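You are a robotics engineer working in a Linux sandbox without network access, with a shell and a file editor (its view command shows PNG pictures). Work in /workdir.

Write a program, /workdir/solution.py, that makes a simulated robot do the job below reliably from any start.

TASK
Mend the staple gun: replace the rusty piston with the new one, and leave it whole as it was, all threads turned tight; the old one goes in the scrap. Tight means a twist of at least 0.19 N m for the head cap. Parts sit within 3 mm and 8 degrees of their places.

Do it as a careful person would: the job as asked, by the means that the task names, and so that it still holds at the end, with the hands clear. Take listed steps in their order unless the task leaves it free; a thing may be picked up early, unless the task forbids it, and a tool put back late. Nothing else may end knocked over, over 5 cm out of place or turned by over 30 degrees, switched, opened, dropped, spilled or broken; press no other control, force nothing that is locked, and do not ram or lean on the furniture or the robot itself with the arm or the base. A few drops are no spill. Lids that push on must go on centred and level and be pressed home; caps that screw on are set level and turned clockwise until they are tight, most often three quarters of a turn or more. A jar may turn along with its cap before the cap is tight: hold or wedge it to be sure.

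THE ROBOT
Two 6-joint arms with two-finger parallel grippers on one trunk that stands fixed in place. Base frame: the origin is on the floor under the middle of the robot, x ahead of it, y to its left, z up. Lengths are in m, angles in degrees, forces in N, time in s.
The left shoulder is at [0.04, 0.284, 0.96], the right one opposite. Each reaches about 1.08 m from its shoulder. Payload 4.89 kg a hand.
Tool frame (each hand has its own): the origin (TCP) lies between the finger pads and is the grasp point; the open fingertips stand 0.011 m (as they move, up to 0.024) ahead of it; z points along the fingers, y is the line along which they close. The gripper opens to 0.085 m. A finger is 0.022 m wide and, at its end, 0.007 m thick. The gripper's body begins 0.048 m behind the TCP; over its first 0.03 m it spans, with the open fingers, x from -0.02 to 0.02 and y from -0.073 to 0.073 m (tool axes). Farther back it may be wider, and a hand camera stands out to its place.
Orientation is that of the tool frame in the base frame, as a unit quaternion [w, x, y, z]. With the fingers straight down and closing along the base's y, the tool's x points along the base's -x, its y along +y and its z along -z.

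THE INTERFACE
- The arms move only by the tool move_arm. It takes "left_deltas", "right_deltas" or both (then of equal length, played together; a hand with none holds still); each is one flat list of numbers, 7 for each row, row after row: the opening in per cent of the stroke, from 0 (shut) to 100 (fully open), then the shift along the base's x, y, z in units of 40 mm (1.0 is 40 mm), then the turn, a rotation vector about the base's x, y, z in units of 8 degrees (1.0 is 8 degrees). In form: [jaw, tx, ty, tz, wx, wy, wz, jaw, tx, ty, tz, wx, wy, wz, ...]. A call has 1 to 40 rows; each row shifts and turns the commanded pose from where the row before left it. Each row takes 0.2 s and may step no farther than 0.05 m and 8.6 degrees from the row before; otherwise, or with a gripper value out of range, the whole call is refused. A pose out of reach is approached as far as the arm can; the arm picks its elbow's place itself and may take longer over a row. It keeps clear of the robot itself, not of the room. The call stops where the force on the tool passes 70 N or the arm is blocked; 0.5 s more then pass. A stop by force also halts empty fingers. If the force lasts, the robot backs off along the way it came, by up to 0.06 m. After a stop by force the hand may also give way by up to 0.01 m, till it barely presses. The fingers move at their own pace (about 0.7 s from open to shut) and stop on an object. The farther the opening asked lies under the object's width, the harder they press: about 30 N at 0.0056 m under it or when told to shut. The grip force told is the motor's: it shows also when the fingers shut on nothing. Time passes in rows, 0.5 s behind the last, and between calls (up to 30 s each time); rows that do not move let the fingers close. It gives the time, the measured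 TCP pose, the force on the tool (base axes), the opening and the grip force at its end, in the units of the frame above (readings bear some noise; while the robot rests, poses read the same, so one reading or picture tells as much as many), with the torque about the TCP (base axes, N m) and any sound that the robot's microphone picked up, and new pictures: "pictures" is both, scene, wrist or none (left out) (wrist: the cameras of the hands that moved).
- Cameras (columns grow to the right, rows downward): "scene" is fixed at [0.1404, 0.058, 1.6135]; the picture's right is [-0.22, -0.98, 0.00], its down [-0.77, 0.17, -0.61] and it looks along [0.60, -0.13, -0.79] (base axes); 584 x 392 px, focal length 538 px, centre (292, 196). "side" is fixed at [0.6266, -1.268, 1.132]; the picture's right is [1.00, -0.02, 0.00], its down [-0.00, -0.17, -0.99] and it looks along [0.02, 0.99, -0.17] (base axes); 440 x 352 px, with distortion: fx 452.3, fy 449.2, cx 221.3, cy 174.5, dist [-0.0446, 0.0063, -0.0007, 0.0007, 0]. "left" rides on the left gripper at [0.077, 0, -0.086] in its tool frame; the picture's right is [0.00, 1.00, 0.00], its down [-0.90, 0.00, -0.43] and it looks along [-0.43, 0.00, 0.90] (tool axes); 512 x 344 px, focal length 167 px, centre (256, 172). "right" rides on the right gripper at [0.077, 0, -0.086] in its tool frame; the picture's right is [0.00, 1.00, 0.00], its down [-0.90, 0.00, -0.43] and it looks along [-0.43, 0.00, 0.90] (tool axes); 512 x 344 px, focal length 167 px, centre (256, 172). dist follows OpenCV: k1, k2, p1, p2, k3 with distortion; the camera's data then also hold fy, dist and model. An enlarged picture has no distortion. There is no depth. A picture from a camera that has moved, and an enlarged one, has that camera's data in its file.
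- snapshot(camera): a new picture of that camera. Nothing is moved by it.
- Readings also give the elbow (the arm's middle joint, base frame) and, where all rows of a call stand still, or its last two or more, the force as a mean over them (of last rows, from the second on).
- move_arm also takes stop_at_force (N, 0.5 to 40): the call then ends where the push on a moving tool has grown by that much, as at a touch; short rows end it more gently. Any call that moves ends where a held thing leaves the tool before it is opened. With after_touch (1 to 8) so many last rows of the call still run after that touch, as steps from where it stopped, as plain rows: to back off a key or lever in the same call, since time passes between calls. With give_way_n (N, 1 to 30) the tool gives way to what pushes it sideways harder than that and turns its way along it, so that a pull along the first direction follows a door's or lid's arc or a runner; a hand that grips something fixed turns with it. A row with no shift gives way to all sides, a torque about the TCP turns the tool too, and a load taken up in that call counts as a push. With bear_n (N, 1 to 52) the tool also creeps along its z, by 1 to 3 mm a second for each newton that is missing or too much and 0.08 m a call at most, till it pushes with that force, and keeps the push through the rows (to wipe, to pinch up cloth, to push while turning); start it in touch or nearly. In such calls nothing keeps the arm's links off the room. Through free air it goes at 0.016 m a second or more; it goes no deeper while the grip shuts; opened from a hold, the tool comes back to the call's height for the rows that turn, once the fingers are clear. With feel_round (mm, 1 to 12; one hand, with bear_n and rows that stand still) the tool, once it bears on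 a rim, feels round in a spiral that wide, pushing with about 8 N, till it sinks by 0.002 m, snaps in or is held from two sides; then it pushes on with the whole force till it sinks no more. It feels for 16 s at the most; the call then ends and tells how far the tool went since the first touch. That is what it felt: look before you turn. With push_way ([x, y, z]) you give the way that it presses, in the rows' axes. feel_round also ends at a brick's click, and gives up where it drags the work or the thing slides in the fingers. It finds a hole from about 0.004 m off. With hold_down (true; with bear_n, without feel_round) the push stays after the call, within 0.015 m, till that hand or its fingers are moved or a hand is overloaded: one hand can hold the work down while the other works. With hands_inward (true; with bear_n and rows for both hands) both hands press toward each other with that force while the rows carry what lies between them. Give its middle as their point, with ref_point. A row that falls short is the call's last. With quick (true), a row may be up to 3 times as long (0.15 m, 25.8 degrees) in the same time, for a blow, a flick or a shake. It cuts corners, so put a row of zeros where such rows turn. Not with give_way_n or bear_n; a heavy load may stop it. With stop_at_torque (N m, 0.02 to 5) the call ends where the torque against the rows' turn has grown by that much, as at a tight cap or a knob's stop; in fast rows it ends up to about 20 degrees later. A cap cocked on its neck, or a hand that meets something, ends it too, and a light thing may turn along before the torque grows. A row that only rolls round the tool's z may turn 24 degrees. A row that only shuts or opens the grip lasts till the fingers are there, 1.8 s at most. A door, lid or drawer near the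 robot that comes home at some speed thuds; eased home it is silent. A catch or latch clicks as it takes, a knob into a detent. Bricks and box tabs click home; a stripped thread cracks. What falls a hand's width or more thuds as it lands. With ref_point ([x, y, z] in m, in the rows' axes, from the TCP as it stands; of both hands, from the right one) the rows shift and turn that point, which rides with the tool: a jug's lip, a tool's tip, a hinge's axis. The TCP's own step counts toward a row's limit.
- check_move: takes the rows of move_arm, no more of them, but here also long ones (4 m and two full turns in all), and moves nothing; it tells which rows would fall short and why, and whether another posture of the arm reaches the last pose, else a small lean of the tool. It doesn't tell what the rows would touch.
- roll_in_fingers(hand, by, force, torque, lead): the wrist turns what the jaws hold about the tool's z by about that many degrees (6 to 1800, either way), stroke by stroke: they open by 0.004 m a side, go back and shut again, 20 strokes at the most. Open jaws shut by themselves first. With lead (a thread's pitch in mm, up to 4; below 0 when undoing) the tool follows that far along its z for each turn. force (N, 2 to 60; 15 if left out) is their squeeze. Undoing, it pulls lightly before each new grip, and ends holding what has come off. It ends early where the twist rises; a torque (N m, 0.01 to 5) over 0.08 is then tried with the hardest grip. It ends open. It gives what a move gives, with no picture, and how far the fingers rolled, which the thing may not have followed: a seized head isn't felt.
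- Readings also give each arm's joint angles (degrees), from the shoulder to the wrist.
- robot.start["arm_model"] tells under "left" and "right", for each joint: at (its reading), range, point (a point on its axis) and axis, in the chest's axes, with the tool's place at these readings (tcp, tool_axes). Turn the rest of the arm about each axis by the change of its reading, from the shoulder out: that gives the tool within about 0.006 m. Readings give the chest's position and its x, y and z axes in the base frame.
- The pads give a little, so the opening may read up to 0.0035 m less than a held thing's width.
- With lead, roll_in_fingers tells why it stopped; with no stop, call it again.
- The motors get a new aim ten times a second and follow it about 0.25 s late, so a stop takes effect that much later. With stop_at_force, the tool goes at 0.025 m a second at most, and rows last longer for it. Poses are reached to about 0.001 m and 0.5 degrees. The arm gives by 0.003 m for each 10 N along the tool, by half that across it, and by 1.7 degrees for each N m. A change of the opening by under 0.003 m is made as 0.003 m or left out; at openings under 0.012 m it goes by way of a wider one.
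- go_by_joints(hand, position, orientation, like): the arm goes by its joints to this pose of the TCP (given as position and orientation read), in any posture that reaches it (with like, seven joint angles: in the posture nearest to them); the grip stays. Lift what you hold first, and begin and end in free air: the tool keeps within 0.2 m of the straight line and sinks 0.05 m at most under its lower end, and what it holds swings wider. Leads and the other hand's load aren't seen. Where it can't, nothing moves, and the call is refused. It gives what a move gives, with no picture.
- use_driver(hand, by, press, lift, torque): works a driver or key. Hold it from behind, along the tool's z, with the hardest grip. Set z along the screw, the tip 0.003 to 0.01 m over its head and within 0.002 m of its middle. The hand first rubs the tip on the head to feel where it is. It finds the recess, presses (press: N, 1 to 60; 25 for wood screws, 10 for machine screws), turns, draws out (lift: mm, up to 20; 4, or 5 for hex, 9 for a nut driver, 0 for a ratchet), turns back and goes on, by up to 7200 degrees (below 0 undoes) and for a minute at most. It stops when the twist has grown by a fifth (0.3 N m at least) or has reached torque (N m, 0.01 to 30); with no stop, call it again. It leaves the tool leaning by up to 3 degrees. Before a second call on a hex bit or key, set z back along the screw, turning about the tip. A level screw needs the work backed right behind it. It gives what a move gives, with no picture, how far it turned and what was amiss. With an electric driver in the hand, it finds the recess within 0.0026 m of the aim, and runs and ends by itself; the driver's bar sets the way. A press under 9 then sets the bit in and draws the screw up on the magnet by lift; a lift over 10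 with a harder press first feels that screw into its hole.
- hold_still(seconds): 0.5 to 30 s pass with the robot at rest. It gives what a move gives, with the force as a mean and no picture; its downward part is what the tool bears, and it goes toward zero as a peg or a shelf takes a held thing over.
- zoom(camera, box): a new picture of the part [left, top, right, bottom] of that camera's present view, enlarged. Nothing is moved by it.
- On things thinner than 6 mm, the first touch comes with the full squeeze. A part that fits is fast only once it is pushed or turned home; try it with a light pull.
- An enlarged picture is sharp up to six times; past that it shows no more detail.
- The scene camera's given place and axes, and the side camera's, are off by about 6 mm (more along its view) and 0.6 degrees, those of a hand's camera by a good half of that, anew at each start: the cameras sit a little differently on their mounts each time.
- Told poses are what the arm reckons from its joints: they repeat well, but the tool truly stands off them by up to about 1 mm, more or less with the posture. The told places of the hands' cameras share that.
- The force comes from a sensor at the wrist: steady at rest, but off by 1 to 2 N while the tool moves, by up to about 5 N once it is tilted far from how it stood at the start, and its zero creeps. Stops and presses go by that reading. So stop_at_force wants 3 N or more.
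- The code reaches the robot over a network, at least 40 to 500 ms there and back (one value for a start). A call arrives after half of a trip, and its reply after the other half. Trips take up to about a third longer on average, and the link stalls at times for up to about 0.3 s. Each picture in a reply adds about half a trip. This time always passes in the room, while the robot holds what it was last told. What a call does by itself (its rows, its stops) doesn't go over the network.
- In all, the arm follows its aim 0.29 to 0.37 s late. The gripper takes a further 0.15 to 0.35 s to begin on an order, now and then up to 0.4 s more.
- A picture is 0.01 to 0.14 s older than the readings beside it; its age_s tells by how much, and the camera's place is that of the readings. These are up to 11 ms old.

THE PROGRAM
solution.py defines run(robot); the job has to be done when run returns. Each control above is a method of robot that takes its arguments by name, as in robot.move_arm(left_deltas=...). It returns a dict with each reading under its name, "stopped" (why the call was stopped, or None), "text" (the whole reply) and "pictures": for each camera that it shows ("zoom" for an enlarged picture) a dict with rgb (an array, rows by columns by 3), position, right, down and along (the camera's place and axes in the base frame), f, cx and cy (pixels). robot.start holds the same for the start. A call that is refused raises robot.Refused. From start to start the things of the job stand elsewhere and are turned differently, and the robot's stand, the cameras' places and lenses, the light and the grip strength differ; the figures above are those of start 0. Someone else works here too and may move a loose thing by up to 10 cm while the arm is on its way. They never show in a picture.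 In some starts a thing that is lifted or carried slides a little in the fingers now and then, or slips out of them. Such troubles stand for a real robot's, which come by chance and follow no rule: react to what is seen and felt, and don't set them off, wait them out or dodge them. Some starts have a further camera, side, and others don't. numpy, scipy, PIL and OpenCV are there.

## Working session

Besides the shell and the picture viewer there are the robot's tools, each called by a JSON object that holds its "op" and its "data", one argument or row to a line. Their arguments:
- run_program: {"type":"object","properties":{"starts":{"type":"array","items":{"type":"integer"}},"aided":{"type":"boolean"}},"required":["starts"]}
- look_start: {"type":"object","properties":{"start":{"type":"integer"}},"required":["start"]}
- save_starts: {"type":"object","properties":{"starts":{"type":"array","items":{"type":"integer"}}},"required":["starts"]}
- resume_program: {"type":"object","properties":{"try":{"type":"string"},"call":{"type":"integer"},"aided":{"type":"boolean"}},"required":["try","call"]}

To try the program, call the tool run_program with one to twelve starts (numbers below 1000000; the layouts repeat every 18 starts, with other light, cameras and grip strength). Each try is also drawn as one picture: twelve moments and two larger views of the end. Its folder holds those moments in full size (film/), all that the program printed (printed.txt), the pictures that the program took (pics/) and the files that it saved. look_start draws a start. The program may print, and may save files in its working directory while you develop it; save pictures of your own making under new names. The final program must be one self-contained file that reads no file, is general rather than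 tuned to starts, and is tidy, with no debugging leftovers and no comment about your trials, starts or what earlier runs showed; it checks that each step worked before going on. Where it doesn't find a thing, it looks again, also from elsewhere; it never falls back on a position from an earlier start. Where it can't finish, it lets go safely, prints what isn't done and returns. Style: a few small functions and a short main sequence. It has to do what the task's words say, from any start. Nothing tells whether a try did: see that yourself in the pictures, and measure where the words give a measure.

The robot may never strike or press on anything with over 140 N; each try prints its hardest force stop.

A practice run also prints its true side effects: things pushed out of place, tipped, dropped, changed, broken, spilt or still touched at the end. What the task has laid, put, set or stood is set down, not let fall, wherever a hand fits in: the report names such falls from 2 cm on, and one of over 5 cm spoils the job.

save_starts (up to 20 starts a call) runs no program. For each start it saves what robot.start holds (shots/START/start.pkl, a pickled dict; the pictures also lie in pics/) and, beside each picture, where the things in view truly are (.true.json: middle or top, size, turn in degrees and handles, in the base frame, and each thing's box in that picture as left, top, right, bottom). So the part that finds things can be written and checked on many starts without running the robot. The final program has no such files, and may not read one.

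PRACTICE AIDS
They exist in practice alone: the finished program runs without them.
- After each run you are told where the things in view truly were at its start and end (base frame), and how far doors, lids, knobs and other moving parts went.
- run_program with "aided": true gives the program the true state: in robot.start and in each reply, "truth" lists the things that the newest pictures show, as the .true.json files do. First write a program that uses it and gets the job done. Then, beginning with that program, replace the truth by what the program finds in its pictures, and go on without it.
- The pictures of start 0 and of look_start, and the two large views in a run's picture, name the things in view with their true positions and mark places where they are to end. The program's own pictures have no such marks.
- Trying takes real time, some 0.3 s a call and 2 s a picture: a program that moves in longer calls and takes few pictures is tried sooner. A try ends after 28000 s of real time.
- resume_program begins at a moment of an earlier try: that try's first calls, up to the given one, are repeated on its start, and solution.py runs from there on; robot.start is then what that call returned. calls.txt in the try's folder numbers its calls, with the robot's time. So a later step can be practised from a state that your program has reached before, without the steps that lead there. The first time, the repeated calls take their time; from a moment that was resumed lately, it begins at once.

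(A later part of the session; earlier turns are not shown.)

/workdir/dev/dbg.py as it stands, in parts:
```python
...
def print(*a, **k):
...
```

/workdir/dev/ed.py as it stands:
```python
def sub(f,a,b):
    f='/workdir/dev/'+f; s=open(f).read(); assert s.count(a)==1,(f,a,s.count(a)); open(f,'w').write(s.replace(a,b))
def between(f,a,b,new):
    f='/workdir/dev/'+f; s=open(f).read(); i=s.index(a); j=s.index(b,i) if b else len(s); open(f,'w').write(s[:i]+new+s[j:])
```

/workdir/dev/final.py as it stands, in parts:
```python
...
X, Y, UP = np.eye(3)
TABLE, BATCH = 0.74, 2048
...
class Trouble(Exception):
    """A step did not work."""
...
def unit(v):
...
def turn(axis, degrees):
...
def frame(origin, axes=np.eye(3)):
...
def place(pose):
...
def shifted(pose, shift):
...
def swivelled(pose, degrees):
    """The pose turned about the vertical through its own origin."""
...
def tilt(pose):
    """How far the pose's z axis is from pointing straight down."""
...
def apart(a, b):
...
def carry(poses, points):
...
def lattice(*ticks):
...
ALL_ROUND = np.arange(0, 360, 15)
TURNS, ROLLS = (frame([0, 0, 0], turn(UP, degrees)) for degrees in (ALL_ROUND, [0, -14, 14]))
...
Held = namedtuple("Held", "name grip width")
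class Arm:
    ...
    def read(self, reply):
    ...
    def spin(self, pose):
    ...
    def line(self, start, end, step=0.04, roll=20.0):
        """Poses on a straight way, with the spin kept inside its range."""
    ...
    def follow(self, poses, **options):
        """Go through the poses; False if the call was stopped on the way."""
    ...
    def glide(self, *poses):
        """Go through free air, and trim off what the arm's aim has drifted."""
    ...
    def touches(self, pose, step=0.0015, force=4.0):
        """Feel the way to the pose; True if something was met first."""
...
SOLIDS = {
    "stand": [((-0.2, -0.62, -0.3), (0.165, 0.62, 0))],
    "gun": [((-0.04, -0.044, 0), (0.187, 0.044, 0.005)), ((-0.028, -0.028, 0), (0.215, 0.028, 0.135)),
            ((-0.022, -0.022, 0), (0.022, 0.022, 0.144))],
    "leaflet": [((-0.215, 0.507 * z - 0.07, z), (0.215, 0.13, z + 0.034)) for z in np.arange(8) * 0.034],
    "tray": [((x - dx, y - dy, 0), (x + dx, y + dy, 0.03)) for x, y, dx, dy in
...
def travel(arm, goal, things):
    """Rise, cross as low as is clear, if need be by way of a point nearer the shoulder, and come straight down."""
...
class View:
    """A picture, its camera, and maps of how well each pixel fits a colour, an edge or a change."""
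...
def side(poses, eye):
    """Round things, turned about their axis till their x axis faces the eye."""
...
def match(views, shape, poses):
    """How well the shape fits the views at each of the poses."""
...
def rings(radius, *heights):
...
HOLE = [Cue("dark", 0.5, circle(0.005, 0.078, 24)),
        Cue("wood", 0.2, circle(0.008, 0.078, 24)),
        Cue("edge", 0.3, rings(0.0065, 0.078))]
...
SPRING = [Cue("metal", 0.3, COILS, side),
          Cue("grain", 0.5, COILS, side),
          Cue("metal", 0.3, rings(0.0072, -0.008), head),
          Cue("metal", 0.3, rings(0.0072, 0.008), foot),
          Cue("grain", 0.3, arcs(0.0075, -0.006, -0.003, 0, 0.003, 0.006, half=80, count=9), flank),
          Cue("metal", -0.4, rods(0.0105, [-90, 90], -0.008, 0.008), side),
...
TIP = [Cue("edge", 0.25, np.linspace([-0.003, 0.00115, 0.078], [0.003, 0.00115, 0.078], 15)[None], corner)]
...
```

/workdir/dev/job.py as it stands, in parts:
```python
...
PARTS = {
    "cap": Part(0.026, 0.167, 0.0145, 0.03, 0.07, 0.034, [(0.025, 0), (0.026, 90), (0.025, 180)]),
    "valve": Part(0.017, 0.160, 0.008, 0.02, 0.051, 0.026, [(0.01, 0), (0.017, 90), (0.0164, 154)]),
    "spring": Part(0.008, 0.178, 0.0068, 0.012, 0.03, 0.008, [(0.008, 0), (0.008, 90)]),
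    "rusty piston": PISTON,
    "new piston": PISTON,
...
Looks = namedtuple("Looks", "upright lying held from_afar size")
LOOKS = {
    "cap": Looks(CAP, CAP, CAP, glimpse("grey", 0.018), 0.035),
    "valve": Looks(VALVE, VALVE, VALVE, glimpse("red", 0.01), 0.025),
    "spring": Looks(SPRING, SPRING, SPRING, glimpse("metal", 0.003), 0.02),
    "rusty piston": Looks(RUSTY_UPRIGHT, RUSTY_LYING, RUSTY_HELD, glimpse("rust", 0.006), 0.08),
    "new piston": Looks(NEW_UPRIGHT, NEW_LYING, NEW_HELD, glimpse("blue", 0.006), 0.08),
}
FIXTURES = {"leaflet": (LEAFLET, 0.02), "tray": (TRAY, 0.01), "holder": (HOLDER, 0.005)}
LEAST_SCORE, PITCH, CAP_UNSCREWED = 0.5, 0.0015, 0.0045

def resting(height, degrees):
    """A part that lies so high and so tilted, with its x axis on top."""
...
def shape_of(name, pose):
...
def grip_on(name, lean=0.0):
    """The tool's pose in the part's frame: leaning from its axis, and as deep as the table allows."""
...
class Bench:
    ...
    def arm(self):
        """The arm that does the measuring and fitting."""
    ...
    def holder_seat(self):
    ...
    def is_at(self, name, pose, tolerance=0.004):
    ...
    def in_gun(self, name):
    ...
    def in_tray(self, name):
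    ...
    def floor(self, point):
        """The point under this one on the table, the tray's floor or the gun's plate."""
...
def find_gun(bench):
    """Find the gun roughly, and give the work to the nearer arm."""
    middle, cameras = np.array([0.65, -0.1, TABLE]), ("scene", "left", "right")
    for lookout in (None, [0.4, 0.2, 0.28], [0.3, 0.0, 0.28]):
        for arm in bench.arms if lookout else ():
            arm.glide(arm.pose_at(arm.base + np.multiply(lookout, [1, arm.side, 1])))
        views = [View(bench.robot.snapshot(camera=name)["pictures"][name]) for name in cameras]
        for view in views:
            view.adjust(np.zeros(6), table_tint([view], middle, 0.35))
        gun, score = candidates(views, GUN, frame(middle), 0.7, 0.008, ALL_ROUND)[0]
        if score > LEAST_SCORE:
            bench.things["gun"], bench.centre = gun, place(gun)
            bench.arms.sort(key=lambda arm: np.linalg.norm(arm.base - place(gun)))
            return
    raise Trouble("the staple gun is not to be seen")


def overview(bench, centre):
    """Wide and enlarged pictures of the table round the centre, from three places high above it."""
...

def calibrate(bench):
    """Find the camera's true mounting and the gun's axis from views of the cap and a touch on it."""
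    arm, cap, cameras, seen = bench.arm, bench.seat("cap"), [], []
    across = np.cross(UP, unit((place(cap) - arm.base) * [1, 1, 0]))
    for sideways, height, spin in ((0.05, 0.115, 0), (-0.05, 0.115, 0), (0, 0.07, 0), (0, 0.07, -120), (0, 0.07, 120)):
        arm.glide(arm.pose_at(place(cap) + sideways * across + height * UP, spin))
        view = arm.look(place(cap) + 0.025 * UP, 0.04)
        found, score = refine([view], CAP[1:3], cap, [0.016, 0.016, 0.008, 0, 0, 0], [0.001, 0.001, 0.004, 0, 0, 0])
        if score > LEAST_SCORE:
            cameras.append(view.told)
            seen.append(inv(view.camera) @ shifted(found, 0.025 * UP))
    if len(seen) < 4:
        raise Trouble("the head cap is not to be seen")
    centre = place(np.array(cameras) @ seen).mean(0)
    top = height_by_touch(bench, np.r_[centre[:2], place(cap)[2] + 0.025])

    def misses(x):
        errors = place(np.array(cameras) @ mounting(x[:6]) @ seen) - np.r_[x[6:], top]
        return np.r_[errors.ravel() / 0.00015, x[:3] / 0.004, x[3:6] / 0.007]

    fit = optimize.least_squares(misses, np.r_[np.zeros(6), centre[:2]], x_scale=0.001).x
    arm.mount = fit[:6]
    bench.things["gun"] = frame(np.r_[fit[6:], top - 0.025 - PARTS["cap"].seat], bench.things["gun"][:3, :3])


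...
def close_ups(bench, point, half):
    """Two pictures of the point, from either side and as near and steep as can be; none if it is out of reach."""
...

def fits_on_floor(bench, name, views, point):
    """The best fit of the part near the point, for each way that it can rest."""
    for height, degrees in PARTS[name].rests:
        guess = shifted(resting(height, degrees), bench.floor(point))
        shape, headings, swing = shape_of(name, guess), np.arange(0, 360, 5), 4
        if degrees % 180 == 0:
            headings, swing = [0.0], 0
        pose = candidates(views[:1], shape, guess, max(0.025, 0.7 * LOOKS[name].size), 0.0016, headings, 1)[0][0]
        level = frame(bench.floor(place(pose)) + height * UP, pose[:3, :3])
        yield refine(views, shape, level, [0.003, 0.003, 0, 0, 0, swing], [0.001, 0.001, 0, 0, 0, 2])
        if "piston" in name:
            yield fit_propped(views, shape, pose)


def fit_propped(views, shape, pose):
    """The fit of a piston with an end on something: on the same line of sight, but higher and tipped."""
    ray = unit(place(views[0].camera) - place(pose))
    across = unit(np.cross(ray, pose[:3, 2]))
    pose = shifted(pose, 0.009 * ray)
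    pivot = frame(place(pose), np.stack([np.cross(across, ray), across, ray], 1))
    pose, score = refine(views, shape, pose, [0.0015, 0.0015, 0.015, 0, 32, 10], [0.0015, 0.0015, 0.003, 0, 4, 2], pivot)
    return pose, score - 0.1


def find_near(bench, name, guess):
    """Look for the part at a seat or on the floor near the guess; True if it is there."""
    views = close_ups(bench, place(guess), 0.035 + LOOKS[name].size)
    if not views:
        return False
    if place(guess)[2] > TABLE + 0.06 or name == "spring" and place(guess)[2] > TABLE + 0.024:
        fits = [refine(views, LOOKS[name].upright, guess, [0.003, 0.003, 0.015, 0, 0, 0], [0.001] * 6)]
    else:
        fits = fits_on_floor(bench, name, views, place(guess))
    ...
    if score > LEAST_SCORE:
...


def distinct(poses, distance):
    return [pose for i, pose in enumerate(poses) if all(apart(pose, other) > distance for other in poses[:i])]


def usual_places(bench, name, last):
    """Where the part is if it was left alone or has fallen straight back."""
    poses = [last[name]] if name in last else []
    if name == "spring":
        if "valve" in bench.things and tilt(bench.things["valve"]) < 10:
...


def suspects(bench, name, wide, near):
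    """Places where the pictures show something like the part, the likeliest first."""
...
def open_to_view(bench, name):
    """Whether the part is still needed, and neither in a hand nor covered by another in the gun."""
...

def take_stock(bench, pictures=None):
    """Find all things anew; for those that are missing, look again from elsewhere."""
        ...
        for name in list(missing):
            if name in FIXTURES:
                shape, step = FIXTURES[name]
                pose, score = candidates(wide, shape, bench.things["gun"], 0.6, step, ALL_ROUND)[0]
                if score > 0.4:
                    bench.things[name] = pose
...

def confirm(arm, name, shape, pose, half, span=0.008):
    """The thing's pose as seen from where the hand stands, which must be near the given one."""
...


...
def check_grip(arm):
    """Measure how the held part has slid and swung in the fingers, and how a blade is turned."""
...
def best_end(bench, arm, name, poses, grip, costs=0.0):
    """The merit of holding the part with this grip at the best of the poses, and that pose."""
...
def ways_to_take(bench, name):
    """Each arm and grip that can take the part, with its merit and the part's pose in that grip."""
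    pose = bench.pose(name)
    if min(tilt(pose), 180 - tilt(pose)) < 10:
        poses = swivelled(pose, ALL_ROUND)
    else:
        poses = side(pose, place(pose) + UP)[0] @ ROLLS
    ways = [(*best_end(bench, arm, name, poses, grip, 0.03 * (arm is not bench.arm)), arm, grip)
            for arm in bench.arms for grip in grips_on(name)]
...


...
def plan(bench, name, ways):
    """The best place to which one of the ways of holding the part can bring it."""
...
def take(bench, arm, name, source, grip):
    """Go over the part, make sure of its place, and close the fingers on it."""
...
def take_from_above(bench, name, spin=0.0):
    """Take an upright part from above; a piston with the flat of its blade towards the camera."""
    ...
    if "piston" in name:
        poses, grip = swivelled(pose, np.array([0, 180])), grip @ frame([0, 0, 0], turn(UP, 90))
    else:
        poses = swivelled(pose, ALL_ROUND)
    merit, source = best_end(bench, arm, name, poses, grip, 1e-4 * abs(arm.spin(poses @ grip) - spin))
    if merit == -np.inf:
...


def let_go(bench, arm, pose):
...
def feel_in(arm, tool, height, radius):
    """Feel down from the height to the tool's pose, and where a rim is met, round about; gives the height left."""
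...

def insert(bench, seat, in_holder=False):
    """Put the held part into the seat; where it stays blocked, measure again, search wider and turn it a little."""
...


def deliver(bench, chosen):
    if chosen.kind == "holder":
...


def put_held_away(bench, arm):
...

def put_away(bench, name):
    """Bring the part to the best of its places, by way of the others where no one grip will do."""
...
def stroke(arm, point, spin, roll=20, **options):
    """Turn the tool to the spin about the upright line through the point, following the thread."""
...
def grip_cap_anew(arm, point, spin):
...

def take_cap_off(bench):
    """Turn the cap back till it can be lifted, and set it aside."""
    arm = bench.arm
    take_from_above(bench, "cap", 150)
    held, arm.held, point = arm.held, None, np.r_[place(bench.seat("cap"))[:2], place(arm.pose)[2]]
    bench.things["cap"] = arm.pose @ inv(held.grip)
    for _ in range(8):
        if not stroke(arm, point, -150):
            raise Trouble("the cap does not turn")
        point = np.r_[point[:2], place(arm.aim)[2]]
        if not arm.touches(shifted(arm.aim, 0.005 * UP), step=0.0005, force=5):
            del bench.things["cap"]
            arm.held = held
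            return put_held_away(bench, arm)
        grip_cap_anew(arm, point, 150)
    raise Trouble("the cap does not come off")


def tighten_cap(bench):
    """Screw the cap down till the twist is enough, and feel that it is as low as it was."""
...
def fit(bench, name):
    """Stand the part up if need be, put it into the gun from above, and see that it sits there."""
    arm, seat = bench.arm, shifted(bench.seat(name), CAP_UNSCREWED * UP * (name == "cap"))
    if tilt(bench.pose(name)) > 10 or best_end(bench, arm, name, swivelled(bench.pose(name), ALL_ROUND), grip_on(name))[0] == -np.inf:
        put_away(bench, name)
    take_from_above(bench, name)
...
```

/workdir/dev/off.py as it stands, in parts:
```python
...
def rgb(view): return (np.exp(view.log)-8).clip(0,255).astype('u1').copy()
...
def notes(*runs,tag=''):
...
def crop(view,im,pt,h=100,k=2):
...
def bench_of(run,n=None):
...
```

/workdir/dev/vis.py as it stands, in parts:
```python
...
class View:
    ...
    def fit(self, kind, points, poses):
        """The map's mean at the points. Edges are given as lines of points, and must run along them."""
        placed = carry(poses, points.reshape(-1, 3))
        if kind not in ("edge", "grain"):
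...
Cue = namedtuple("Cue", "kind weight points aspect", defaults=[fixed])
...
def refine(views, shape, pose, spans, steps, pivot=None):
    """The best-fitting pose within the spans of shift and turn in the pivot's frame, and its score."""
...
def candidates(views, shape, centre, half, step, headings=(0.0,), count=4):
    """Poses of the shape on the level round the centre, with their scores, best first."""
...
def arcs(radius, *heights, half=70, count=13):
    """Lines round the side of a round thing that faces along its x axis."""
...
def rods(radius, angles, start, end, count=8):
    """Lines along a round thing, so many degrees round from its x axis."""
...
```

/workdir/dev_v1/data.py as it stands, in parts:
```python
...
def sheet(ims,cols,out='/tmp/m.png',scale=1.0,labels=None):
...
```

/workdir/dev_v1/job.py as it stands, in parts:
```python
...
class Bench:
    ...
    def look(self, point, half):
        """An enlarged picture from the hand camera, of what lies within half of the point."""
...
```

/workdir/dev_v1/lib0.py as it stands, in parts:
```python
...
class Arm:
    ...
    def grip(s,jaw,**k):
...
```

```bash
cd /workdir && cp -r dev /tmp/dev_bak1 && python3 - <<'E'
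exec(open('/workdir/dev/ed.py').read())
# alternatives for edges
sub('vis.py','''        """The map's mean at the points. Edges are given as lines of points, and must run along them."""
''','''        """The map's mean at the points. Edges must run along lines of points, or the best of several sets of lines."""
        if points.ndim > 3:
            return np.max([self.fit(kind, lines, poses) for lines in points], 0)
''')
between('shapes.py','NEW_LYING','RUSTY_LYING','''BLADE = np.array([rods(0.0032, [-21, 21], 0.012, 0.074, 12),
                  *(rods(0.004, [roll, roll + 180], 0.012, 0.074, 12) for roll in (50, 90, 130))])
NEW_LYING = [Cue("blue", 0.45, arcs(0.0135, -0.0006, 0.0006), side),
             Cue("ridge", 0.15, lattice(0.003, 0, np.linspace(0.012, 0.074, 16))),
             Cue("edge", 0.3, BLADE),
             Cue("metal", 0.1, arcs(0.007, -0.01, -0.016, count=3), side)]
''')
between('job.py','def fits_on_floor','def fit_propped','''def fits_on_floor(bench, name, views, point):
    """The best fit of the part near the point, for each way that it can rest."""
    for height, degrees in PARTS[name].rests:
        guess = shifted(resting(height, degrees), bench.floor(point))
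        shape, half = shape_of(name, guess), max(0.025, 0.7 * LOOKS[name].size)
        headings, swing = (np.arange(0, 360, 5), 4) if degrees % 180 else ([0.0], 0)
        pose = candidates(views[:1] if "piston" in name else views, shape, guess, half, 0.0016, headings, 1)[0][0]
        level = frame(bench.floor(place(pose)) + height * UP, pose[:3, :3])
        yield refine(views, shape, level, [0.003, 0.003, 0, 0, 0, swing], [0.001, 0.001, 0, 0, 0, 2])
        if "piston" in name:
            yield fit_propped(views, shape, pose)


''')
between('job.py','def find_near','def distinct','''def fits_on_seat(name, views, seat):
    """The best fits of the part at a seat: level, and cocked as it may be after a fall."""
    shape, part = LOOKS[name].upright, PARTS[name]
    guess = shifted(seat, 0.3 * part.entry * UP)
    pose, score = refine(views, shape, guess, [0.014, 0.014, 0.3 * part.entry + 0.008, 0, 0, 0], [0.001, 0.001, 0.002, 0, 0, 0])
    yield pose, score
    top = shifted(frame(place(pose)), -SOLIDS[name][0][0][2] * UP)
    pose, score = refine(views, shape, pose, [0.002, 0.002, 0.003, 24, 24, 0], [0.001, 0.001, 0.0015, 6, 6, 0], top)
    yield pose, score - 0.1


def find_near(bench, name, guess):
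    """Look for the part at a seat or on the floor near the guess; True if it is there."""
    views = close_ups(bench, place(guess), 0.035 + LOOKS[name].size)
    if not views:
        return False
    if place(guess)[2] > TABLE + (0.024 if name == "spring" else 0.06):
        fits = fits_on_seat(name, views, guess)
    else:
        fits = fits_on_floor(bench, name, views, place(guess))
    pose, score = max(fits, key=lambda fit: fit[1])
    if score > LEAST_SCORE:
        bench.things[name] = pose
    return score > LEAST_SCORE


''')
E
./mk; cat > /tmp/t.py <<'E'
exec(open('/workdir/dev/off.py').read())
from collections import defaultdict
R=defaultdict(list); names={'cap':'head cap','valve':'head valve','spring':'valve spring'}
N=[n for n in notes('02[3-7]_*','034_*',tag='find_near') if n['pictures'] and n['args'] and place(n['args'][0])[2]>TABLE+(0.024 if 'spring' in n['tag'] else 0.06)]
print(len(N)); t0=time.time()
for n in N:
    name=n['tag'][10:].rsplit(' ',1)[0]; old=n['tag'].split()[-1]
    if len(R[name,old])>=14 and not n['run'].startswith('034'): continue
    f=list(fits_on_seat(name,views(n),n['args'][0])); p,s=max(f,key=lambda x:x[1])
    R[name,old].append(s)
    if (s>0.5)!=(old=='True') or s>0.5 and (tilt(p)>1 or apart(p,n['pose'])>0.002): print(n['run'],n['n'],name,old,round(s,2),place(p),round(tilt(p)),(n['truth'].get(names.get(name,name)) or {}).get('centre'),(n['truth'].get(names.get(name,name)) or {}).get('tilt'))
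for k,v in R.items(): print(k,len(v),np.round([min(v),np.median(v),max(v)],2))
print(time.time()-t0)
E
python3 /tmp/t.py
```

```text
190
023:38 144 spring True 0.73 [0.7282 0.3908 0.7671] 15 [0.729, 0.39, 0.768] 0
023:38 152 new piston True 0.8 [0.5321 0.2003 0.8243] 0 [0.531, 0.201, 0.793] 0
023:38 282 spring True 0.71 [0.7296 0.3904 0.7675] 0 [0.729, 0.39, 0.768] 0
023:38 290 new piston True 0.84 [0.5319 0.2013 0.8243] 0 [0.531, 0.201, 0.793] 0
023:38 421 spring True 0.72 [0.7291 0.3905 0.7696] 0 [0.729, 0.39, 0.768] 0
023:38 498 new piston True 0.84 [0.5318 0.2005 0.8242] 0 [0.531, 0.201, 0.793] 0
023:38 567 new piston True 0.8 [0.5316 0.2004 0.8219] 0 [0.531, 0.201, 0.793] 0
023:38 636 new piston True 0.86 [0.5319 0.2012 0.8245] 0 [0.531, 0.201, 0.793] 0
023:38 697 spring True 0.74 [0.7296 0.3906 0.767 ] 0 [0.729, 0.39, 0.768] 0
026:51 304 spring True 0.73 [ 0.5184 -0.0116  0.7699] 0 [0.519, -0.011, 0.768] 0
026:51 363 spring True 0.72 [ 0.5192 -0.0119  0.7725] 0 [0.519, -0.011, 0.768] 0
034:14 174 spring True 0.73 [0.5889 0.1873 0.7684] 15 [0.59, 0.188, 0.768] 0
034:1001 131 cap False 0.72 [ 0.5574 -0.3044  0.9125] 8 [0.558, -0.305, 0.913] 7
034:1001 295 cap False 0.72 [ 0.56   -0.3014  0.9124] 0 [0.559, -0.305, 0.913] 7
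034:1001 467 new piston True 0.55 [ 0.5498 -0.3042  0.9386] 0 [0.711, -0.347, 0.75] 82
034:1002 340 spring True 0.75 [ 0.6837 -0.0358  0.9176] 0 [0.684, -0.037, 0.918] 0
034:1002 418 spring True 0.73 [ 0.6822 -0.0362  0.9183] 14 [0.684, -0.037, 0.918] 0
034:1012 168 spring True 0.78 [0.4795 0.1906 0.7678] 0 [0.48, 0.19, 0.768] 0
('cap', 'True') 34 [0.73 0.83 0.86]
('new piston', 'False') 15 [0.09 0.11 0.48]
('spring', 'True') 23 [0.71 0.73 0.78]
('new piston', 'True') 19 [0.55 0.84 0.89]
('rusty piston', 'False') 12 [-0.19  0.01  0.32]
('cap', 'False') 11 [0.28 0.33 0.72]
('valve', 'True') 16 [0.84 0.88 0.9 ]
('valve', 'False') 6 [0.2  0.28 0.41]
('rusty piston', 'True') 4 [0.76 0.8  0.84]
('spring', 'False') 1 [0.27 0.27 0.27]
140.17875814437866
```

```bash
cd /workdir && python3 - <<'E'
exec(open('/workdir/dev/ed.py').read())
between('job.py','def fits_on_seat','def find_near','''def fits_on_seat(name, views, seat):
    """The best fits of the part at a seat, the less trusted the odder: home, raised, and cocked as after a fall."""
    shape, rise = LOOKS[name].upright, 0.3 * PARTS[name].entry
    home, score = refine(views, shape, seat, [0.014, 0.014, 0, 0, 0, 0], [0.001] * 6)
    yield home, score - 0.08
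    raised, score = refine(views, shape, shifted(seat, rise * UP), [0.014, 0.014, rise + 0.008, 0, 0, 0], [0.0013] * 6)
    yield raised, score - 0.14
    top = shifted(frame(place(raised)), -SOLIDS[name][0][0][2] * UP)
    cocked, score = refine(views, shape, raised, [0.002, 0.002, 0.003, 24, 24, 0], [0.001, 0.001, 0.0015, 6, 6, 0], top)
    yield cocked, score - 0.22


''')
between('job.py','def check_grip','# -------','''def check_grip(arm):
    """Measure how the held part has slid and swung in the fingers, and how a blade is turned."""
    name, pose = arm.held.name, arm.pose @ inv(arm.held.grip)
    along, across = pose[:3, 2], unit(np.cross(arm.pose[:3, 1], pose[:3, 2]))
    pivot = frame(place(pose) + (PARTS[name].reach - 0.006) * along, np.stack([across, np.cross(along, across), along], 1))
    if "piston" in name:
        pose, score = fit_held_piston(arm, LOOKS[name].held, pose, pivot)
    else:
        views = [arm.look(place(pose), 0.045)]
        pose, score = refine(views, LOOKS[name].held, pose, [0, 0.001, 0.01, 0, 12, 0], [0, 0.0005, 0.001, 0, 3, 0], pivot)
    if score < LEAST_SCORE:
        raise Trouble(f"the {name} is not to be seen in the fingers")
    arm.held = arm.held._replace(grip=inv(pose) @ arm.pose)


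def fit_held_piston(arm, shape, guess, pivot):
    """The piston's pose and score. Its blade's turn is kept only in a grip from above, which shows it well."""
    from_above = arm.held.grip[2, 2] > 0.95
    views = [arm.look(place(guess) + 0.025 * guess[:3, 2], 0.04 if from_above else 0.065)]
    fits = [refine(views, shape, rolled, [0, 0.001, 0.008, 2.4, 16, 0], [0, 0.001, 0.001, 0.6, 1, 0], pivot)
            for rolled in guess @ TURNS[:12:3]]
    pose = max(fits, key=lambda fit: fit[1])[0]
    pose, score = refine(views, shape, pose, [0.0005, 0.0005, 0.002, 2, 2, 30], [0.0005, 0.0005, 0.001, 0.5, 0.5, 10], pose)
    if from_above:
        return refine(views, TIP, pose, [0, 0, 0.003, 0, 0, 16], [0, 0, 0.0003, 0, 0, 2], pose)[0], score
    return side(pose, place(pose) + guess[:3, 0])[0], score


''')
E
./mk; cat > /tmp/t.py <<'E'
exec(open('/workdir/dev/off.py').read())
N=[n for n in notes('02[3-7]_*','034_*',tag='check_grip new') if n['pictures'] and 'new piston' in n['truth']]
print(len(N)); t0=time.time(); out=[]
class A: pass
for n in N:
    if n['run'] in ('034:1001',): continue
    g=n['fits'][0][2]; a=A(); a.pose=n['tool']; a.held=Held('new piston',inv(g)@a.pose,0.014); V=views(n); a.look=lambda *x:V[0]
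    fa=a.held.grip[2,2]>0.95
    try: check_grip(a)
    except Trouble as e: print(n['run'],e); continue
    p=a.pose@inv(a.held.grip); t=n['truth']['new piston']; c=np.array(t['centre'])
    mid=lambda p:place(p)+0.029*p[:3,2]
    if np.linalg.norm(mid(p)-c)>0.02: continue
    yaw=lambda p:(np.degrees(np.arctan2(p[1,0],p[0,0]))+90-t['yaw']+90)%180-90
    out.append([fa,*(1000*np.linalg.norm((mid(q)-c)[:2]) for q in (n['pose'],p)),tilt(n['pose'])-t['tilt'],tilt(p)-t['tilt'],yaw(n['pose']),yaw(p)])
    if out[-1][2]>2 or out[-1][1]>2 or fa and abs(yaw(p))>4: print(n['run'],n['n'],np.round(out[-1],1))
out=np.array(out)
for fa in (0,1): print(fa,(out[:,0]==fa).sum(),np.sqrt((out[out[:,0]==fa,1:]**2).mean(0)).round(2))
print(time.time()-t0)
E
python3 /tmp/t.py
```

```text
91
023:37 42 [ 0.   2.1  2.3 -0.1 -0.4 -1.3 -1.3]
026:49 42 [ 0.   2.4  1.8 -0.9 -0.2 10.9 11. ]
027:1001 73 [  0.    2.6   0.8   0.3   0.2 -54.8 -54.8]
027:1001 145 [ 1.   0.3  0.3  0.1  0.1 -6.3 -8.1]
027:1006 151 [  1.    0.7   1.5   0.7   2.7  -0.  -36.1]
027:1011 145 [ 1.   2.7  1.7  0.9  1.1 -1.1 -1.8]
027:1012 44 [ 0.   2.6  1.7 -0.4  0.5 -0.4 -0.4]
034:204 76 [  0.    2.5   0.4   2.9   0.9 -56.3 -56.3]
034:204 114 [  0.    2.6   0.4  -3.4  -0.2 -56.4 -56.6]
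034:204 166 [  0.    2.    0.5  -2.3   0.2 -56.5 -56.6]
034:204 185 [  0.    2.3   0.2  -2.9   0.1 -56.5 -56.7]
034:204 223 [  0.    1.8   3.8  -2.7   4.1 -55.6 -56. ]
034:204 287 [ 0.   3.8  1.4  5.1 -0.4 33.4 33.4]
034:1008 165 [ 1.   0.8  0.9  0.5  0.7 -2.2 -6.9]
034:1012 46 [ 0.   2.4  1.8 -0.6 -0.2 -2.4 -2.3]
0 50 [ 1.59  1.23  1.51  0.77 25.66 25.71]
1 37 [0.83 0.87 0.7  0.91 2.1  6.43]
188.6852912902832
```

```bash
cd /workdir && cat > /tmp/t.py <<'E'
exec(open('/workdir/dev/off.py').read())
ims=[];L=[]
for run,k in (('027_start1001',145),('027_start1006',151),('034_start1008',165),('034_start77',None)):
    n=[n for n in notes(run,tag='check_grip new') if k is None or n['n']==k][-1]; v=views(n)[0]; p=n['pose']
    tip=carry(p,np.array([[0,0,0.07]]))[0]
    ims+=[crop(v,rgb(v),tip,50,3)]; L.append(run)
sheet(ims,4,labels=L)
E
python3 /tmp/t.py; grep -E "^  1(2[0-9]|3[0-9]) |#1[23][0-9] " runs/034_start77/log.txt | cut -c1-130 | head -14
```

```text
  120 t256 r n8 j60 _force=6 [0.5602 0.2487 0.7653] F [ 2.2 -0.5  0.6] Mz 0.01 w 0.0508 g 0.0
  121 t258 r n2 j31 [0.5602 0.2487 0.7653] F [ 2.  -0.5  0.4] Mz 0.0 w 0.034 g 18.2
  122 t261 r n11 j31 [ 0.6511 -0.0012  0.947 ] F [ 0.3 -0.7  0.1] Mz 0.0 w 0.034 g 18.4
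#123 check_grip valve [ 0.6505 -0.0023  0.9312] tilt 1.1 scores [0.89]
  124 t262 r n1 j31 [0.6511 0.     0.9437] F [ 1.5  0.  -0.1] Mz 0.01 w 0.034 g 17.4
  125 t263 r n1 j31 [ 0.65   -0.0003  0.9393] F [1.9 0.3 0.2] Mz 0.01 w 0.034 g 18.2
  126 t267 r n15 j31 _force=4.0 [ 0.6503 -0.0004  0.9157] F [ 0.6 -0.7  1.6] Mz 0.01 w 0.034 g 18.0 stopped in row 14 (right hand)
  127 t268 r n2 j60 [ 0.6503 -0.0004  0.9157] F [ 1.2 -0.6  0.4] Mz 0.0 w 0.0512 g 0.1
  128 t269 r n1 j60 [ 0.6504 -0.0003  0.9505] F [ 0.7 -0.1  0.3] Mz 0.0 w 0.0512 g 0.1
#129 confirm valve [ 0.6495 -0.0015  0.9003] tilt 0.0 scores [0.85]
  130 t271 r n3 j60 [ 0.6494 -0.0016  0.9632] F [ 1.1  0.1 -0.4] Mz 0.0 w 0.0512 g 0.1
#131 confirm spring [ 0.6495 -0.0008  0.9183] tilt 0.0 scores [0.78]
  132 t273 r n2 j82 [ 0.6494 -0.0016  0.9632] F [ 1.2  0.  -0.6] Mz 0.0 w 0.07 g 0.1
  133 t276 r n8 j82 [0.4993 0.0086 0.8088] F [ 1.5  0.1 -0.2] Mz 0.01 w 0.07 g 0.1
```

View /tmp/m.png

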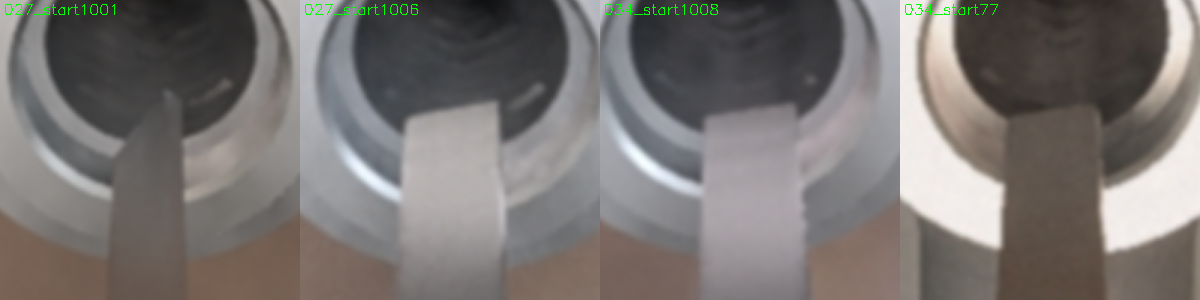

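```bash
cd /workdir && grep -E "^  1(0[8-9]|1[0-6]) |#1(0[89]|1[0-6]) " runs/034_start77/log.txt | cut -c1-150; cat > solution.py <<'E'
import numpy as np
def run(robot):
    def yaw():
        t=[t for t in robot.snapshot(camera="right").get("truth",[]) if t["name"]=="new piston"]
        return t and (t[0]["yaw"],t[0]["centre"])
    out=[];a=0
    for d in [2]*8+[-2]*16+[2]*8:
        r=robot.move_arm(right_deltas=[0,0,0,0,0,0,d/8]); a+=d
        out.append((a,r["right_moment"][2]))
        if abs(a) in (16,0): print(out,yaw());out=[]
E
```

```text
#108 check_grip new piston [ 0.6494 -0.0025  0.9802] tilt 1.0 scores [1.2  1.3  0.22]
  109 t232 r n2 j0 [ 0.6495 -0.0022  1.0092] F [ 1.2 -0.7 -0.1] Mz 0.01 w 0.0136 g 22.9
  110 t233 r n1 j0 [ 0.6494 -0.0025  1.005 ] F [ 1.2 -0.7  0. ] Mz 0.02 w 0.0136 g 23.1
  111 t241 r n40 j0 _force=4.0 [ 0.6499 -0.0026  0.9251] F [ 1.6 -0.1  0.1] Mz 0.01 w 0.0136 g 23.2
  112 t243 r n8 j0 _force=4.0 [ 0.6497 -0.0023  0.9155] F [0.4 0.7 0.6] Mz 0.02 w 0.0136 g 22.7 stopped in row 7 (right hand): touch
  113 t245 r n2 j35 [ 0.6497 -0.0024  0.9155] F [ 0.6  0.8 -0.1] Mz 0.02 w 0.0296 g 0.0
  114 t246 r n1 j35 [ 0.6496 -0.0026  0.9505] F [ 1.3 -0.2  0.3] Mz -0.01 w 0.0296 g 0.0
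#115 confirm new piston [ 0.6496 -0.0021  0.8843] tilt 0.0 scores [0.88]
  116 t248 r n2 j60 [ 0.6492 -0.0025  0.9503] F [ 1.   0.1 -0.2] Mz -0.01 w 0.0508 g 0.1
```

{"op": "resume_program", "data": {
  "try": "034_start77",
  "call": 112,
  "aided": true
}}

```text
start 77: the program ran to its end; ended at 276 s after 36 calls; force stops 0; side effects: wgun piston is still touched; picture: runs/035_start77/film.png
truly, at the start (base frame, m): new piston middle [0.454, 0.097, 0.75], turned 42.0 degrees; head cap middle [0.649, -0.001, 0.907], turned -45.0 degrees; scrap top [0.867, -0.255, 0.744], turned -43.0 degrees; piston holder middle [0.484, 0.128, 0.779], turned -15.0 degrees; leaflet middle [0.834, 0.058, 0.873], turned -40.0 degrees
truly, at the end (base frame, m): new piston middle [0.649, -0.002, 0.855], turned -41.0 degrees; head valve middle [0.559, 0.248, 0.753], turned -75.0 degrees; head cap middle [0.5, 0.008, 0.765], turned 40.0 degrees; rusty piston middle [0.865, -0.236, 0.754], turned -167.0 degrees; scrap top [0.867, -0.255, 0.744], turned -43.0 degrees; leaflet middle [0.834, 0.058, 0.873], turned -40.0 degrees; piston holder middle [0.484, 0.128, 0.779], turned -15.0 degrees; scrap tray middle [0.867, -0.255, 0.755], turned -43.0 degrees
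[(2, 0.02), (4, 0.02), (6, 0.01), (8, 0.02), (10, 0.01), (12, -0.02), (14, -0.02), (16, -0.03)] (-32.0, [0.649, -0.002, 0.855])
[(14, 0.02), (12, 0.01), (10, 0.02), (8, 0.01), (6, 0.01), (4, 0.0), (2, 0.0), (0, -0.01)] (-49.0, [0.649, -0.002, 0.855])
[(-2, 0.01), (-4, 0.01), (-6, 0.01), (-8, 0.03), (-10, 0.09), (-12, 0.09), (-14, 0.05), (-16, 0.06)] (-58.0, [0.649, -0.001, 0.855])
[(-14, 0.02), (-12, 0.02), (-10, 0.0), (-8, 0.01), (-6, 0.0), (-4, 0.0), (-2, 0.0), (0, 0.0)] (-41.0, [0.649, -0.002, 0.855])
```

```bash
cd /workdir && python3 - <<'E'
exec(open('/workdir/dev/ed.py').read())
sub('job.py','[0.0005, 0.0005, 0.002, 2, 2, 30], [0.0005, 0.0005, 0.001, 0.5, 0.5, 10]','[0.0005, 0.0005, 0.002, 2.5, 2.5, 90], [0.0005, 0.0005, 0.002, 0.5, 0.5, 10]')
between('job.py','def insert(','def deliver','''def centre_blade(arm, seat):
    """Turn the piston to one side of its slot, where it slips in the fingers, and back to the middle."""
    paths = [swivelled(seat, way * np.array([2 * SLOT_PLAY, SLOT_PLAY])) @ inv(seat) @ arm.aim for way in (-1, 1)]
    for pose in min(paths, key=lambda path: abs(arm.spin(path[0]))):
        arm.follow(arm.line(arm.aim, pose, roll=3))


def insert(bench, seat, in_holder=False):
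    """Put the held part into the seat; where it stays blocked, measure again, search wider and turn it a little."""
    arm, name = bench.arm, bench.arm.held.name
    entry, in_slot = PARTS[name].entry, "piston" in name and not in_holder
    for radius, swing in ((0.0013, 0), (0.0022, 0), (0.0013, 1), (0.0013, -1)):
        travel(arm, shifted(seat @ arm.held.grip, (entry + 0.012) * UP), bench.things)
        check_grip(arm)
        if in_holder:
            bench.things["holder"] = confirm(arm, "holder", HOLE, bench.pose("holder"), 0.04)
            seat, radius = frame(place(bench.holder_seat()), seat[:3, :3]), 3 * radius
        if in_slot:
            if abs(arm.held.grip[1, 0]) < 0.6:
                raise Trouble("the blade stands askew in the fingers")
            seats = swivelled(seat, np.array([0, 180]))
            seat = seats[abs(arm.spin(seats @ arm.held.grip)).argmin()]
        tool = swivelled(seat, swing * SLOT_PLAY * in_slot) @ arm.held.grip
        arm.glide(shifted(tool, (entry + 0.008) * UP))
        if feel_in(arm, tool, entry, radius) < 0.005:
            if in_slot:
                centre_blade(arm, seat)
            return let_go(bench, arm, seat)
        arm.glide(shifted(arm.aim, (place(tool)[2] + entry - place(arm.aim)[2]) * UP))
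    raise Trouble(f"the {name} does not go in")


''')
sub('job.py','LEAST_SCORE, PITCH, CAP_UNSCREWED = 0.5, 0.0015, 0.0045','LEAST_SCORE, PITCH, CAP_UNSCREWED, SLOT_PLAY = 0.5, 0.0015, 0.0045, 13')
# tilted parts keep their tilt
sub('job.py','''    if min(tilt(pose), 180 - tilt(pose)) < 10:
        poses = swivelled(pose, ALL_ROUND)
    else:
        poses = side(pose, place(pose) + UP)[0] @ ROLLS
''','''    poses = side(pose, place(pose) + UP)[0] @ ROLLS if 45 < tilt(pose) < 170 else pose @ TURNS
''')
sub('job.py','''        poses, grip = swivelled(pose, np.array([0, 180])), grip @ frame([0, 0, 0], turn(UP, 90))
    else:
        poses = swivelled(pose, ALL_ROUND)
''','''        poses, grip = pose @ TURNS[::12], grip @ TURNS[6]
    else:
        poses = pose @ TURNS
''')
sub('job.py','''    if tilt(bench.pose(name)) > 10 or best_end(bench, arm, name, swivelled(bench.pose(name), ALL_ROUND), grip_on(name))[0] == -np.inf:
''','''    pose = bench.pose(name)
    if tilt(pose) > 10 or best_end(bench, arm, name, pose @ TURNS, grip_on(name))[0] == -np.inf:
''')
between('job.py','def take_cap_off','def tighten_cap','''def take_cap_off(bench):
    """Turn the cap back till it can be lifted, and set it aside."""
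    arm = bench.arm
    take_from_above(bench, "cap", 150)
    held, arm.held = arm.held, None
    bench.things["cap"] = arm.pose @ inv(held.grip)
    for strokes in range(9):
        point = np.r_[place(bench.seat("cap"))[:2], place(arm.pose)[2]]
        if not arm.touches(shifted(arm.aim, 0.005 * UP), step=0.0005, force=5):
            del bench.things["cap"]
            arm.held = held
            return put_held_away(bench, arm)
        grip_cap_anew(arm, point, 150)
        if not stroke(arm, point, -150):
            raise Trouble("the cap does not turn")
    raise Trouble("the cap does not come off")


''')
sub('job.py','for strokes in range(9)','for _ in range(9)')
between('job.py','def take_stock','def confirm(','''def find(bench, name, wide, near, guesses):
    """Find a thing in the pictures, a part also at the guesses; True if it was found or need not be."""
    if name in FIXTURES:
        shape, step = FIXTURES[name]
        pose, score = candidates(wide, shape, bench.things["gun"], 0.6, step, ALL_ROUND)[0]
        if score > 0.4:
            bench.things[name] = pose
        return score > 0.4
    if not open_to_view(bench, name):
        return True
    bench.things.pop(name, None)
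    return any(find_near(bench, name, guess) for guess in chain(guesses, suspects(bench, name, wide, near)))


def take_stock(bench, pictures=None):
    """Find all things anew, the outer parts first; where one is missing, look again from elsewhere."""
    last, missing = dict(bench.things), [*FIXTURES, *PARTS]
    for along in (0.0, -0.25, 0.3):
        wide, near = pictures or overview(bench, bench.centre + along * bench.things["gun"][:3, 0])
        if not along:
            bench.views = wide
            for view, earlier in zip(wide, bench.first_views):
                view.earlier = earlier
        while missing and find(bench, missing[0], wide, near, usual_places(bench, missing[0], last)):
            del missing[0]
        pictures = None
        if not missing:
            break
    else:
        raise Trouble(f"the {missing[0]} is not to be seen")
    if "valve" in bench.things and bench.is_at("spring", shifted(bench.things["valve"], 0.018 * UP), 0.006):
        del bench.things["spring"]
    bench.scrapped |= bench.in_tray("rusty piston")


''')
sub('job.py','''    poses = [last[name]] if name in last else []
    if name == "spring":''','''    if name in FIXTURES:
        return []
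    poses = [last[name]] if name in last else []
    if name == "spring":''')
between('job.py','def put_away(','# -------','''def make_room_round(bench, name):
    """Move the nearest part that is in the way of the fingers aside."""
    near = [other for other in PARTS if other != name and bench.is_at(other, bench.pose(name), 0.1)]
    for other in sorted(near, key=lambda other: apart(bench.pose(other), bench.pose(name))):
        if not bench.in_gun(other) and ways_to_take(bench, other):
            return put_away(bench, other)


def put_away(bench, name):
    """Bring the part to the best of its places, by way of the others where no one grip will do."""
    for _ in range(4):
        if not (ways := ways_to_take(bench, name)):
            make_room_round(bench, name)
        chosen = plan(bench, name, ways or ways_to_take(bench, name))
        take(bench, chosen.arm, name, chosen.source, chosen.grip)
        deliver(bench, chosen)
        if chosen.is_final:
            return
    raise Trouble(f"the {name} cannot be brought to its place")


''')
sub('job.py','''            bench.arms.sort(key=lambda arm: np.linalg.norm(arm.base - place(gun)))
''','''            dazzled = {name: (view.log.min(2) > 5.55).mean() > 0.2 for name, view in zip(cameras, views)}
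            bench.arms.sort(key=lambda arm: np.linalg.norm(arm.base - place(gun)) + 0.2 * dazzled[arm.name])
''')
sub('job.py','"""Find the gun roughly, and give the work to the nearer arm."""','"""Find the gun roughly, and give the work to the nearer arm, unless its camera is dazzled."""')
E
./mk final; cat > /tmp/t2.py <<'E'
exec(open('/workdir/dev/off.py').read())
for n in notes('034_start1010',tag='check_grip spring')[:3]:
    p=n['fits'][-1][0]; print(round(n['fits'][-1][1],2),[round(float(np.ravel(match(views(n),[c],p[None]))[0]),2) for c in SPRING])
for n in notes('02[3-7]_*','034_*',tag='check_grip spring'): print(n['run'],n['n'],round(n['fits'][-1][1],2),end='; ')
print()
for n in notes('034_start1002',tag='find_near cap False'):
    if np.linalg.norm(place(n['args'][0])[:2]-[0.518,-0.033])<0.03:
        b=bench_of('034_start1002',n['n']); t=time.time()
        print([(place(p).round(3).tolist(),round(tilt(p)),p[:2,2].round(2).tolist(),round(s,2)) for p,s in fits_on_floor(b,'cap',views(n),place(n['args'][0]))][1],round(time.time()-t,1))
E
python3 /tmp/t2.py
```

```text
0.42 [0.06, 0.21, 0.26, 0.0, 0.0, -0.1, 0.0]
0.32 [0.07, 0.21, 0.24, 0.0, 0.0, -0.2, 0.0]
0.49 [0.07, 0.41, 0.17, 0.0, 0.0, -0.16, 0.0]
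027:1003 215 0.54; 034:1010 180 0.42; 034:1010 229 0.32; 034:1010 276 0.49; 034:1010 323 0.37; 034:1010 370 0.36; 
([0.517, -0.033, 0.768], 90, [1.0, 0.01], np.float64(0.65)) 2.0
([0.517, -0.033, 0.768], 90, [1.0, 0.01], np.float64(0.64)) 2.0
([0.517, -0.033, 0.768], 90, [1.0, 0.02], np.float64(0.63)) 2.0
([0.517, -0.033, 0.768], 90, [1.0, 0.02], np.float64(0.63)) 2.0
([0.517, -0.033, 0.768], 90, [1.0, 0.02], np.float64(0.64)) 2.0
```

```bash
cd /workdir && python3 - <<'E'
exec(open('/workdir/dev/ed.py').read())
sub('shapes.py','BLADE = ','SPRING_HELD = [*SPRING[:5], Cue("edge", 0.3, rings(0.0083, -0.008), head)]\nBLADE = ')
sub('job.py','Looks(SPRING, SPRING, SPRING,','Looks(SPRING, SPRING, SPRING_HELD,')
E
./mk final; cat > /tmp/t2.py <<'E'
exec(open('/workdir/dev/off.py').read())
class A: pass
for n in notes('02[3-7]_*','034_*',tag='check_grip spring'):
    g=n['fits'][0][2]; p,s=refine(views(n),SPRING_HELD,g,[0,0.001,0.01,0,0,0],[0,0.0005,0.001,0,3,0]); print(n['run'],round(s,2),(1000*(place(p)-place(g))).round(1),end='; ')
print(); out=[]; last=None
for n in notes('02[67]_*','034_*',tag='overview'):
    if len(n['pictures'])<6 or n['run']=='034:14' or n['run']==last and n['n']>200: continue
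    last=n['run']
    c=notes(n['run'].replace(':','_start'),tag='calibrate')[0]
    V=[View(p,c['mount'],c['tint']) for p in n['pictures'][::2]]
    out.append([candidates(V,s,c['things']['gun'],0.6,st,ALL_ROUND)[0][1] for s,st in FIXTURES.values()])
    if min(out[-1])<0.55: print(n['run'],n['n'],np.round(out[-1],2))
print(len(out),np.percentile(out,[0,10,50],axis=0).round(2))
E
python3 /tmp/t2.py & python3 - <<'E' > /tmp/o1.txt
exec(open('/workdir/dev/off.py').read())
N=[n for n in notes('02[3-7]_*','034_*',tag='check_grip new') if n['pictures'] and 'new piston' in n['truth']]
out=[]
class A: pass
for n in N:
    if n['run'] in ('034:1001',): continue
    g=n['fits'][0][2]; a=A(); a.pose=n['tool']; a.held=Held('new piston',inv(g)@a.pose,0.014); V=views(n); a.look=lambda *x:V[0]
    fa=a.held.grip[2,2]>0.95
    try: check_grip(a)
    except Trouble as e: print(n['run'],e); continue
    p=a.pose@inv(a.held.grip); t=n['truth']['new piston']; c=np.array(t['centre'])
    mid=lambda p:place(p)+0.029*p[:3,2]
    if np.linalg.norm(mid(p)-c)>0.02: continue
    yaw=lambda p:(np.degrees(np.arctan2(p[1,0],p[0,0]))+90-t['yaw']+90)%180-90
    out.append([fa,*(1000*np.linalg.norm((mid(q)-c)[:2]) for q in (n['pose'],p)),tilt(n['pose'])-t['tilt'],tilt(p)-t['tilt'],yaw(n['pose']),yaw(p)])
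    if out[-1][2]>2 or fa and abs(yaw(p))>4: print(n['run'],n['n'],np.round(out[-1],1))
out=np.array(out)
for fa in (0,1): print(fa,(out[:,0]==fa).sum(),np.sqrt((out[out[:,0]==fa,1:]**2).mean(0)).round(2))
E
wait; cat /tmp/o1.txt
```

```text
027:1003 0.9 [0.  0.5 0.1]; 034:1010 0.66 [ 0.   0.4 -1.7]; 034:1010 0.67 [ 0.   0.6 -1.5]; 034:1010 0.68 [ 0.   0.6 -1.5]; 034:1010 0.67 [ 0.   0.3 -0.6]; 034:1010 0.65 [ 0.   0.  -0.8]; 
026:49 10 [0.55 0.64 1.05]
026:51 115 [0.75 0.61 0.52]
026:51 156 [0.61 0.59 0.42]
026:51 165 [0.61 0.59 0.5 ]
026:51 174 [0.79 0.62 0.52]
027:1003 84 [0.8  0.7  0.55]
027:1003 123 [0.8  0.69 0.53]
027:1004 113 [0.64 0.81 0.42]
027:1006 112 [0.74 0.82 0.54]
027:1009 85 [0.74 0.86 0.51]
027:1010 10 [0.75 0.47 1.02]
027:1011 113 [0.83 0.65 0.52]
034:1001 127 [0.84 0.83 0.47]
034:1002 13 [0.6  0.55 0.77]
034:1002 96 [0.66 0.56 0.4 ]
034:1002 133 [0.49 0.36 0.37]
034:1002 162 [0.6  0.56 0.35]
034:1010 13 [0.74 0.44 0.94]
034:1010 101 [0.74 0.46 0.52]
034:1010 192 [0.44 0.37 0.99]
63 [[0.44 0.36 0.35]
 [0.61 0.56 0.51]
 [0.75 0.72 0.97]]
023:37 42 [ 0.   2.1  2.3 -0.1 -0.4 -1.3 -1.3]
027:1001 145 [ 1.   0.3  0.3  0.1  0.1 -6.3 -8.4]
027:1006 151 [  1.    0.7   1.6   0.7   4.7  -0.  -18.4]
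027:1011 145 [ 1.   2.7  2.5  0.9  0.9 -1.1 -0.7]
034:204 223 [  0.    1.8   3.8  -2.7   4.1 -55.6 -56.1]
0 50 [ 1.59  1.24  1.51  0.77 25.66 25.71]
1 37 [0.83 0.83 0.7  1.03 2.1  3.78]
```

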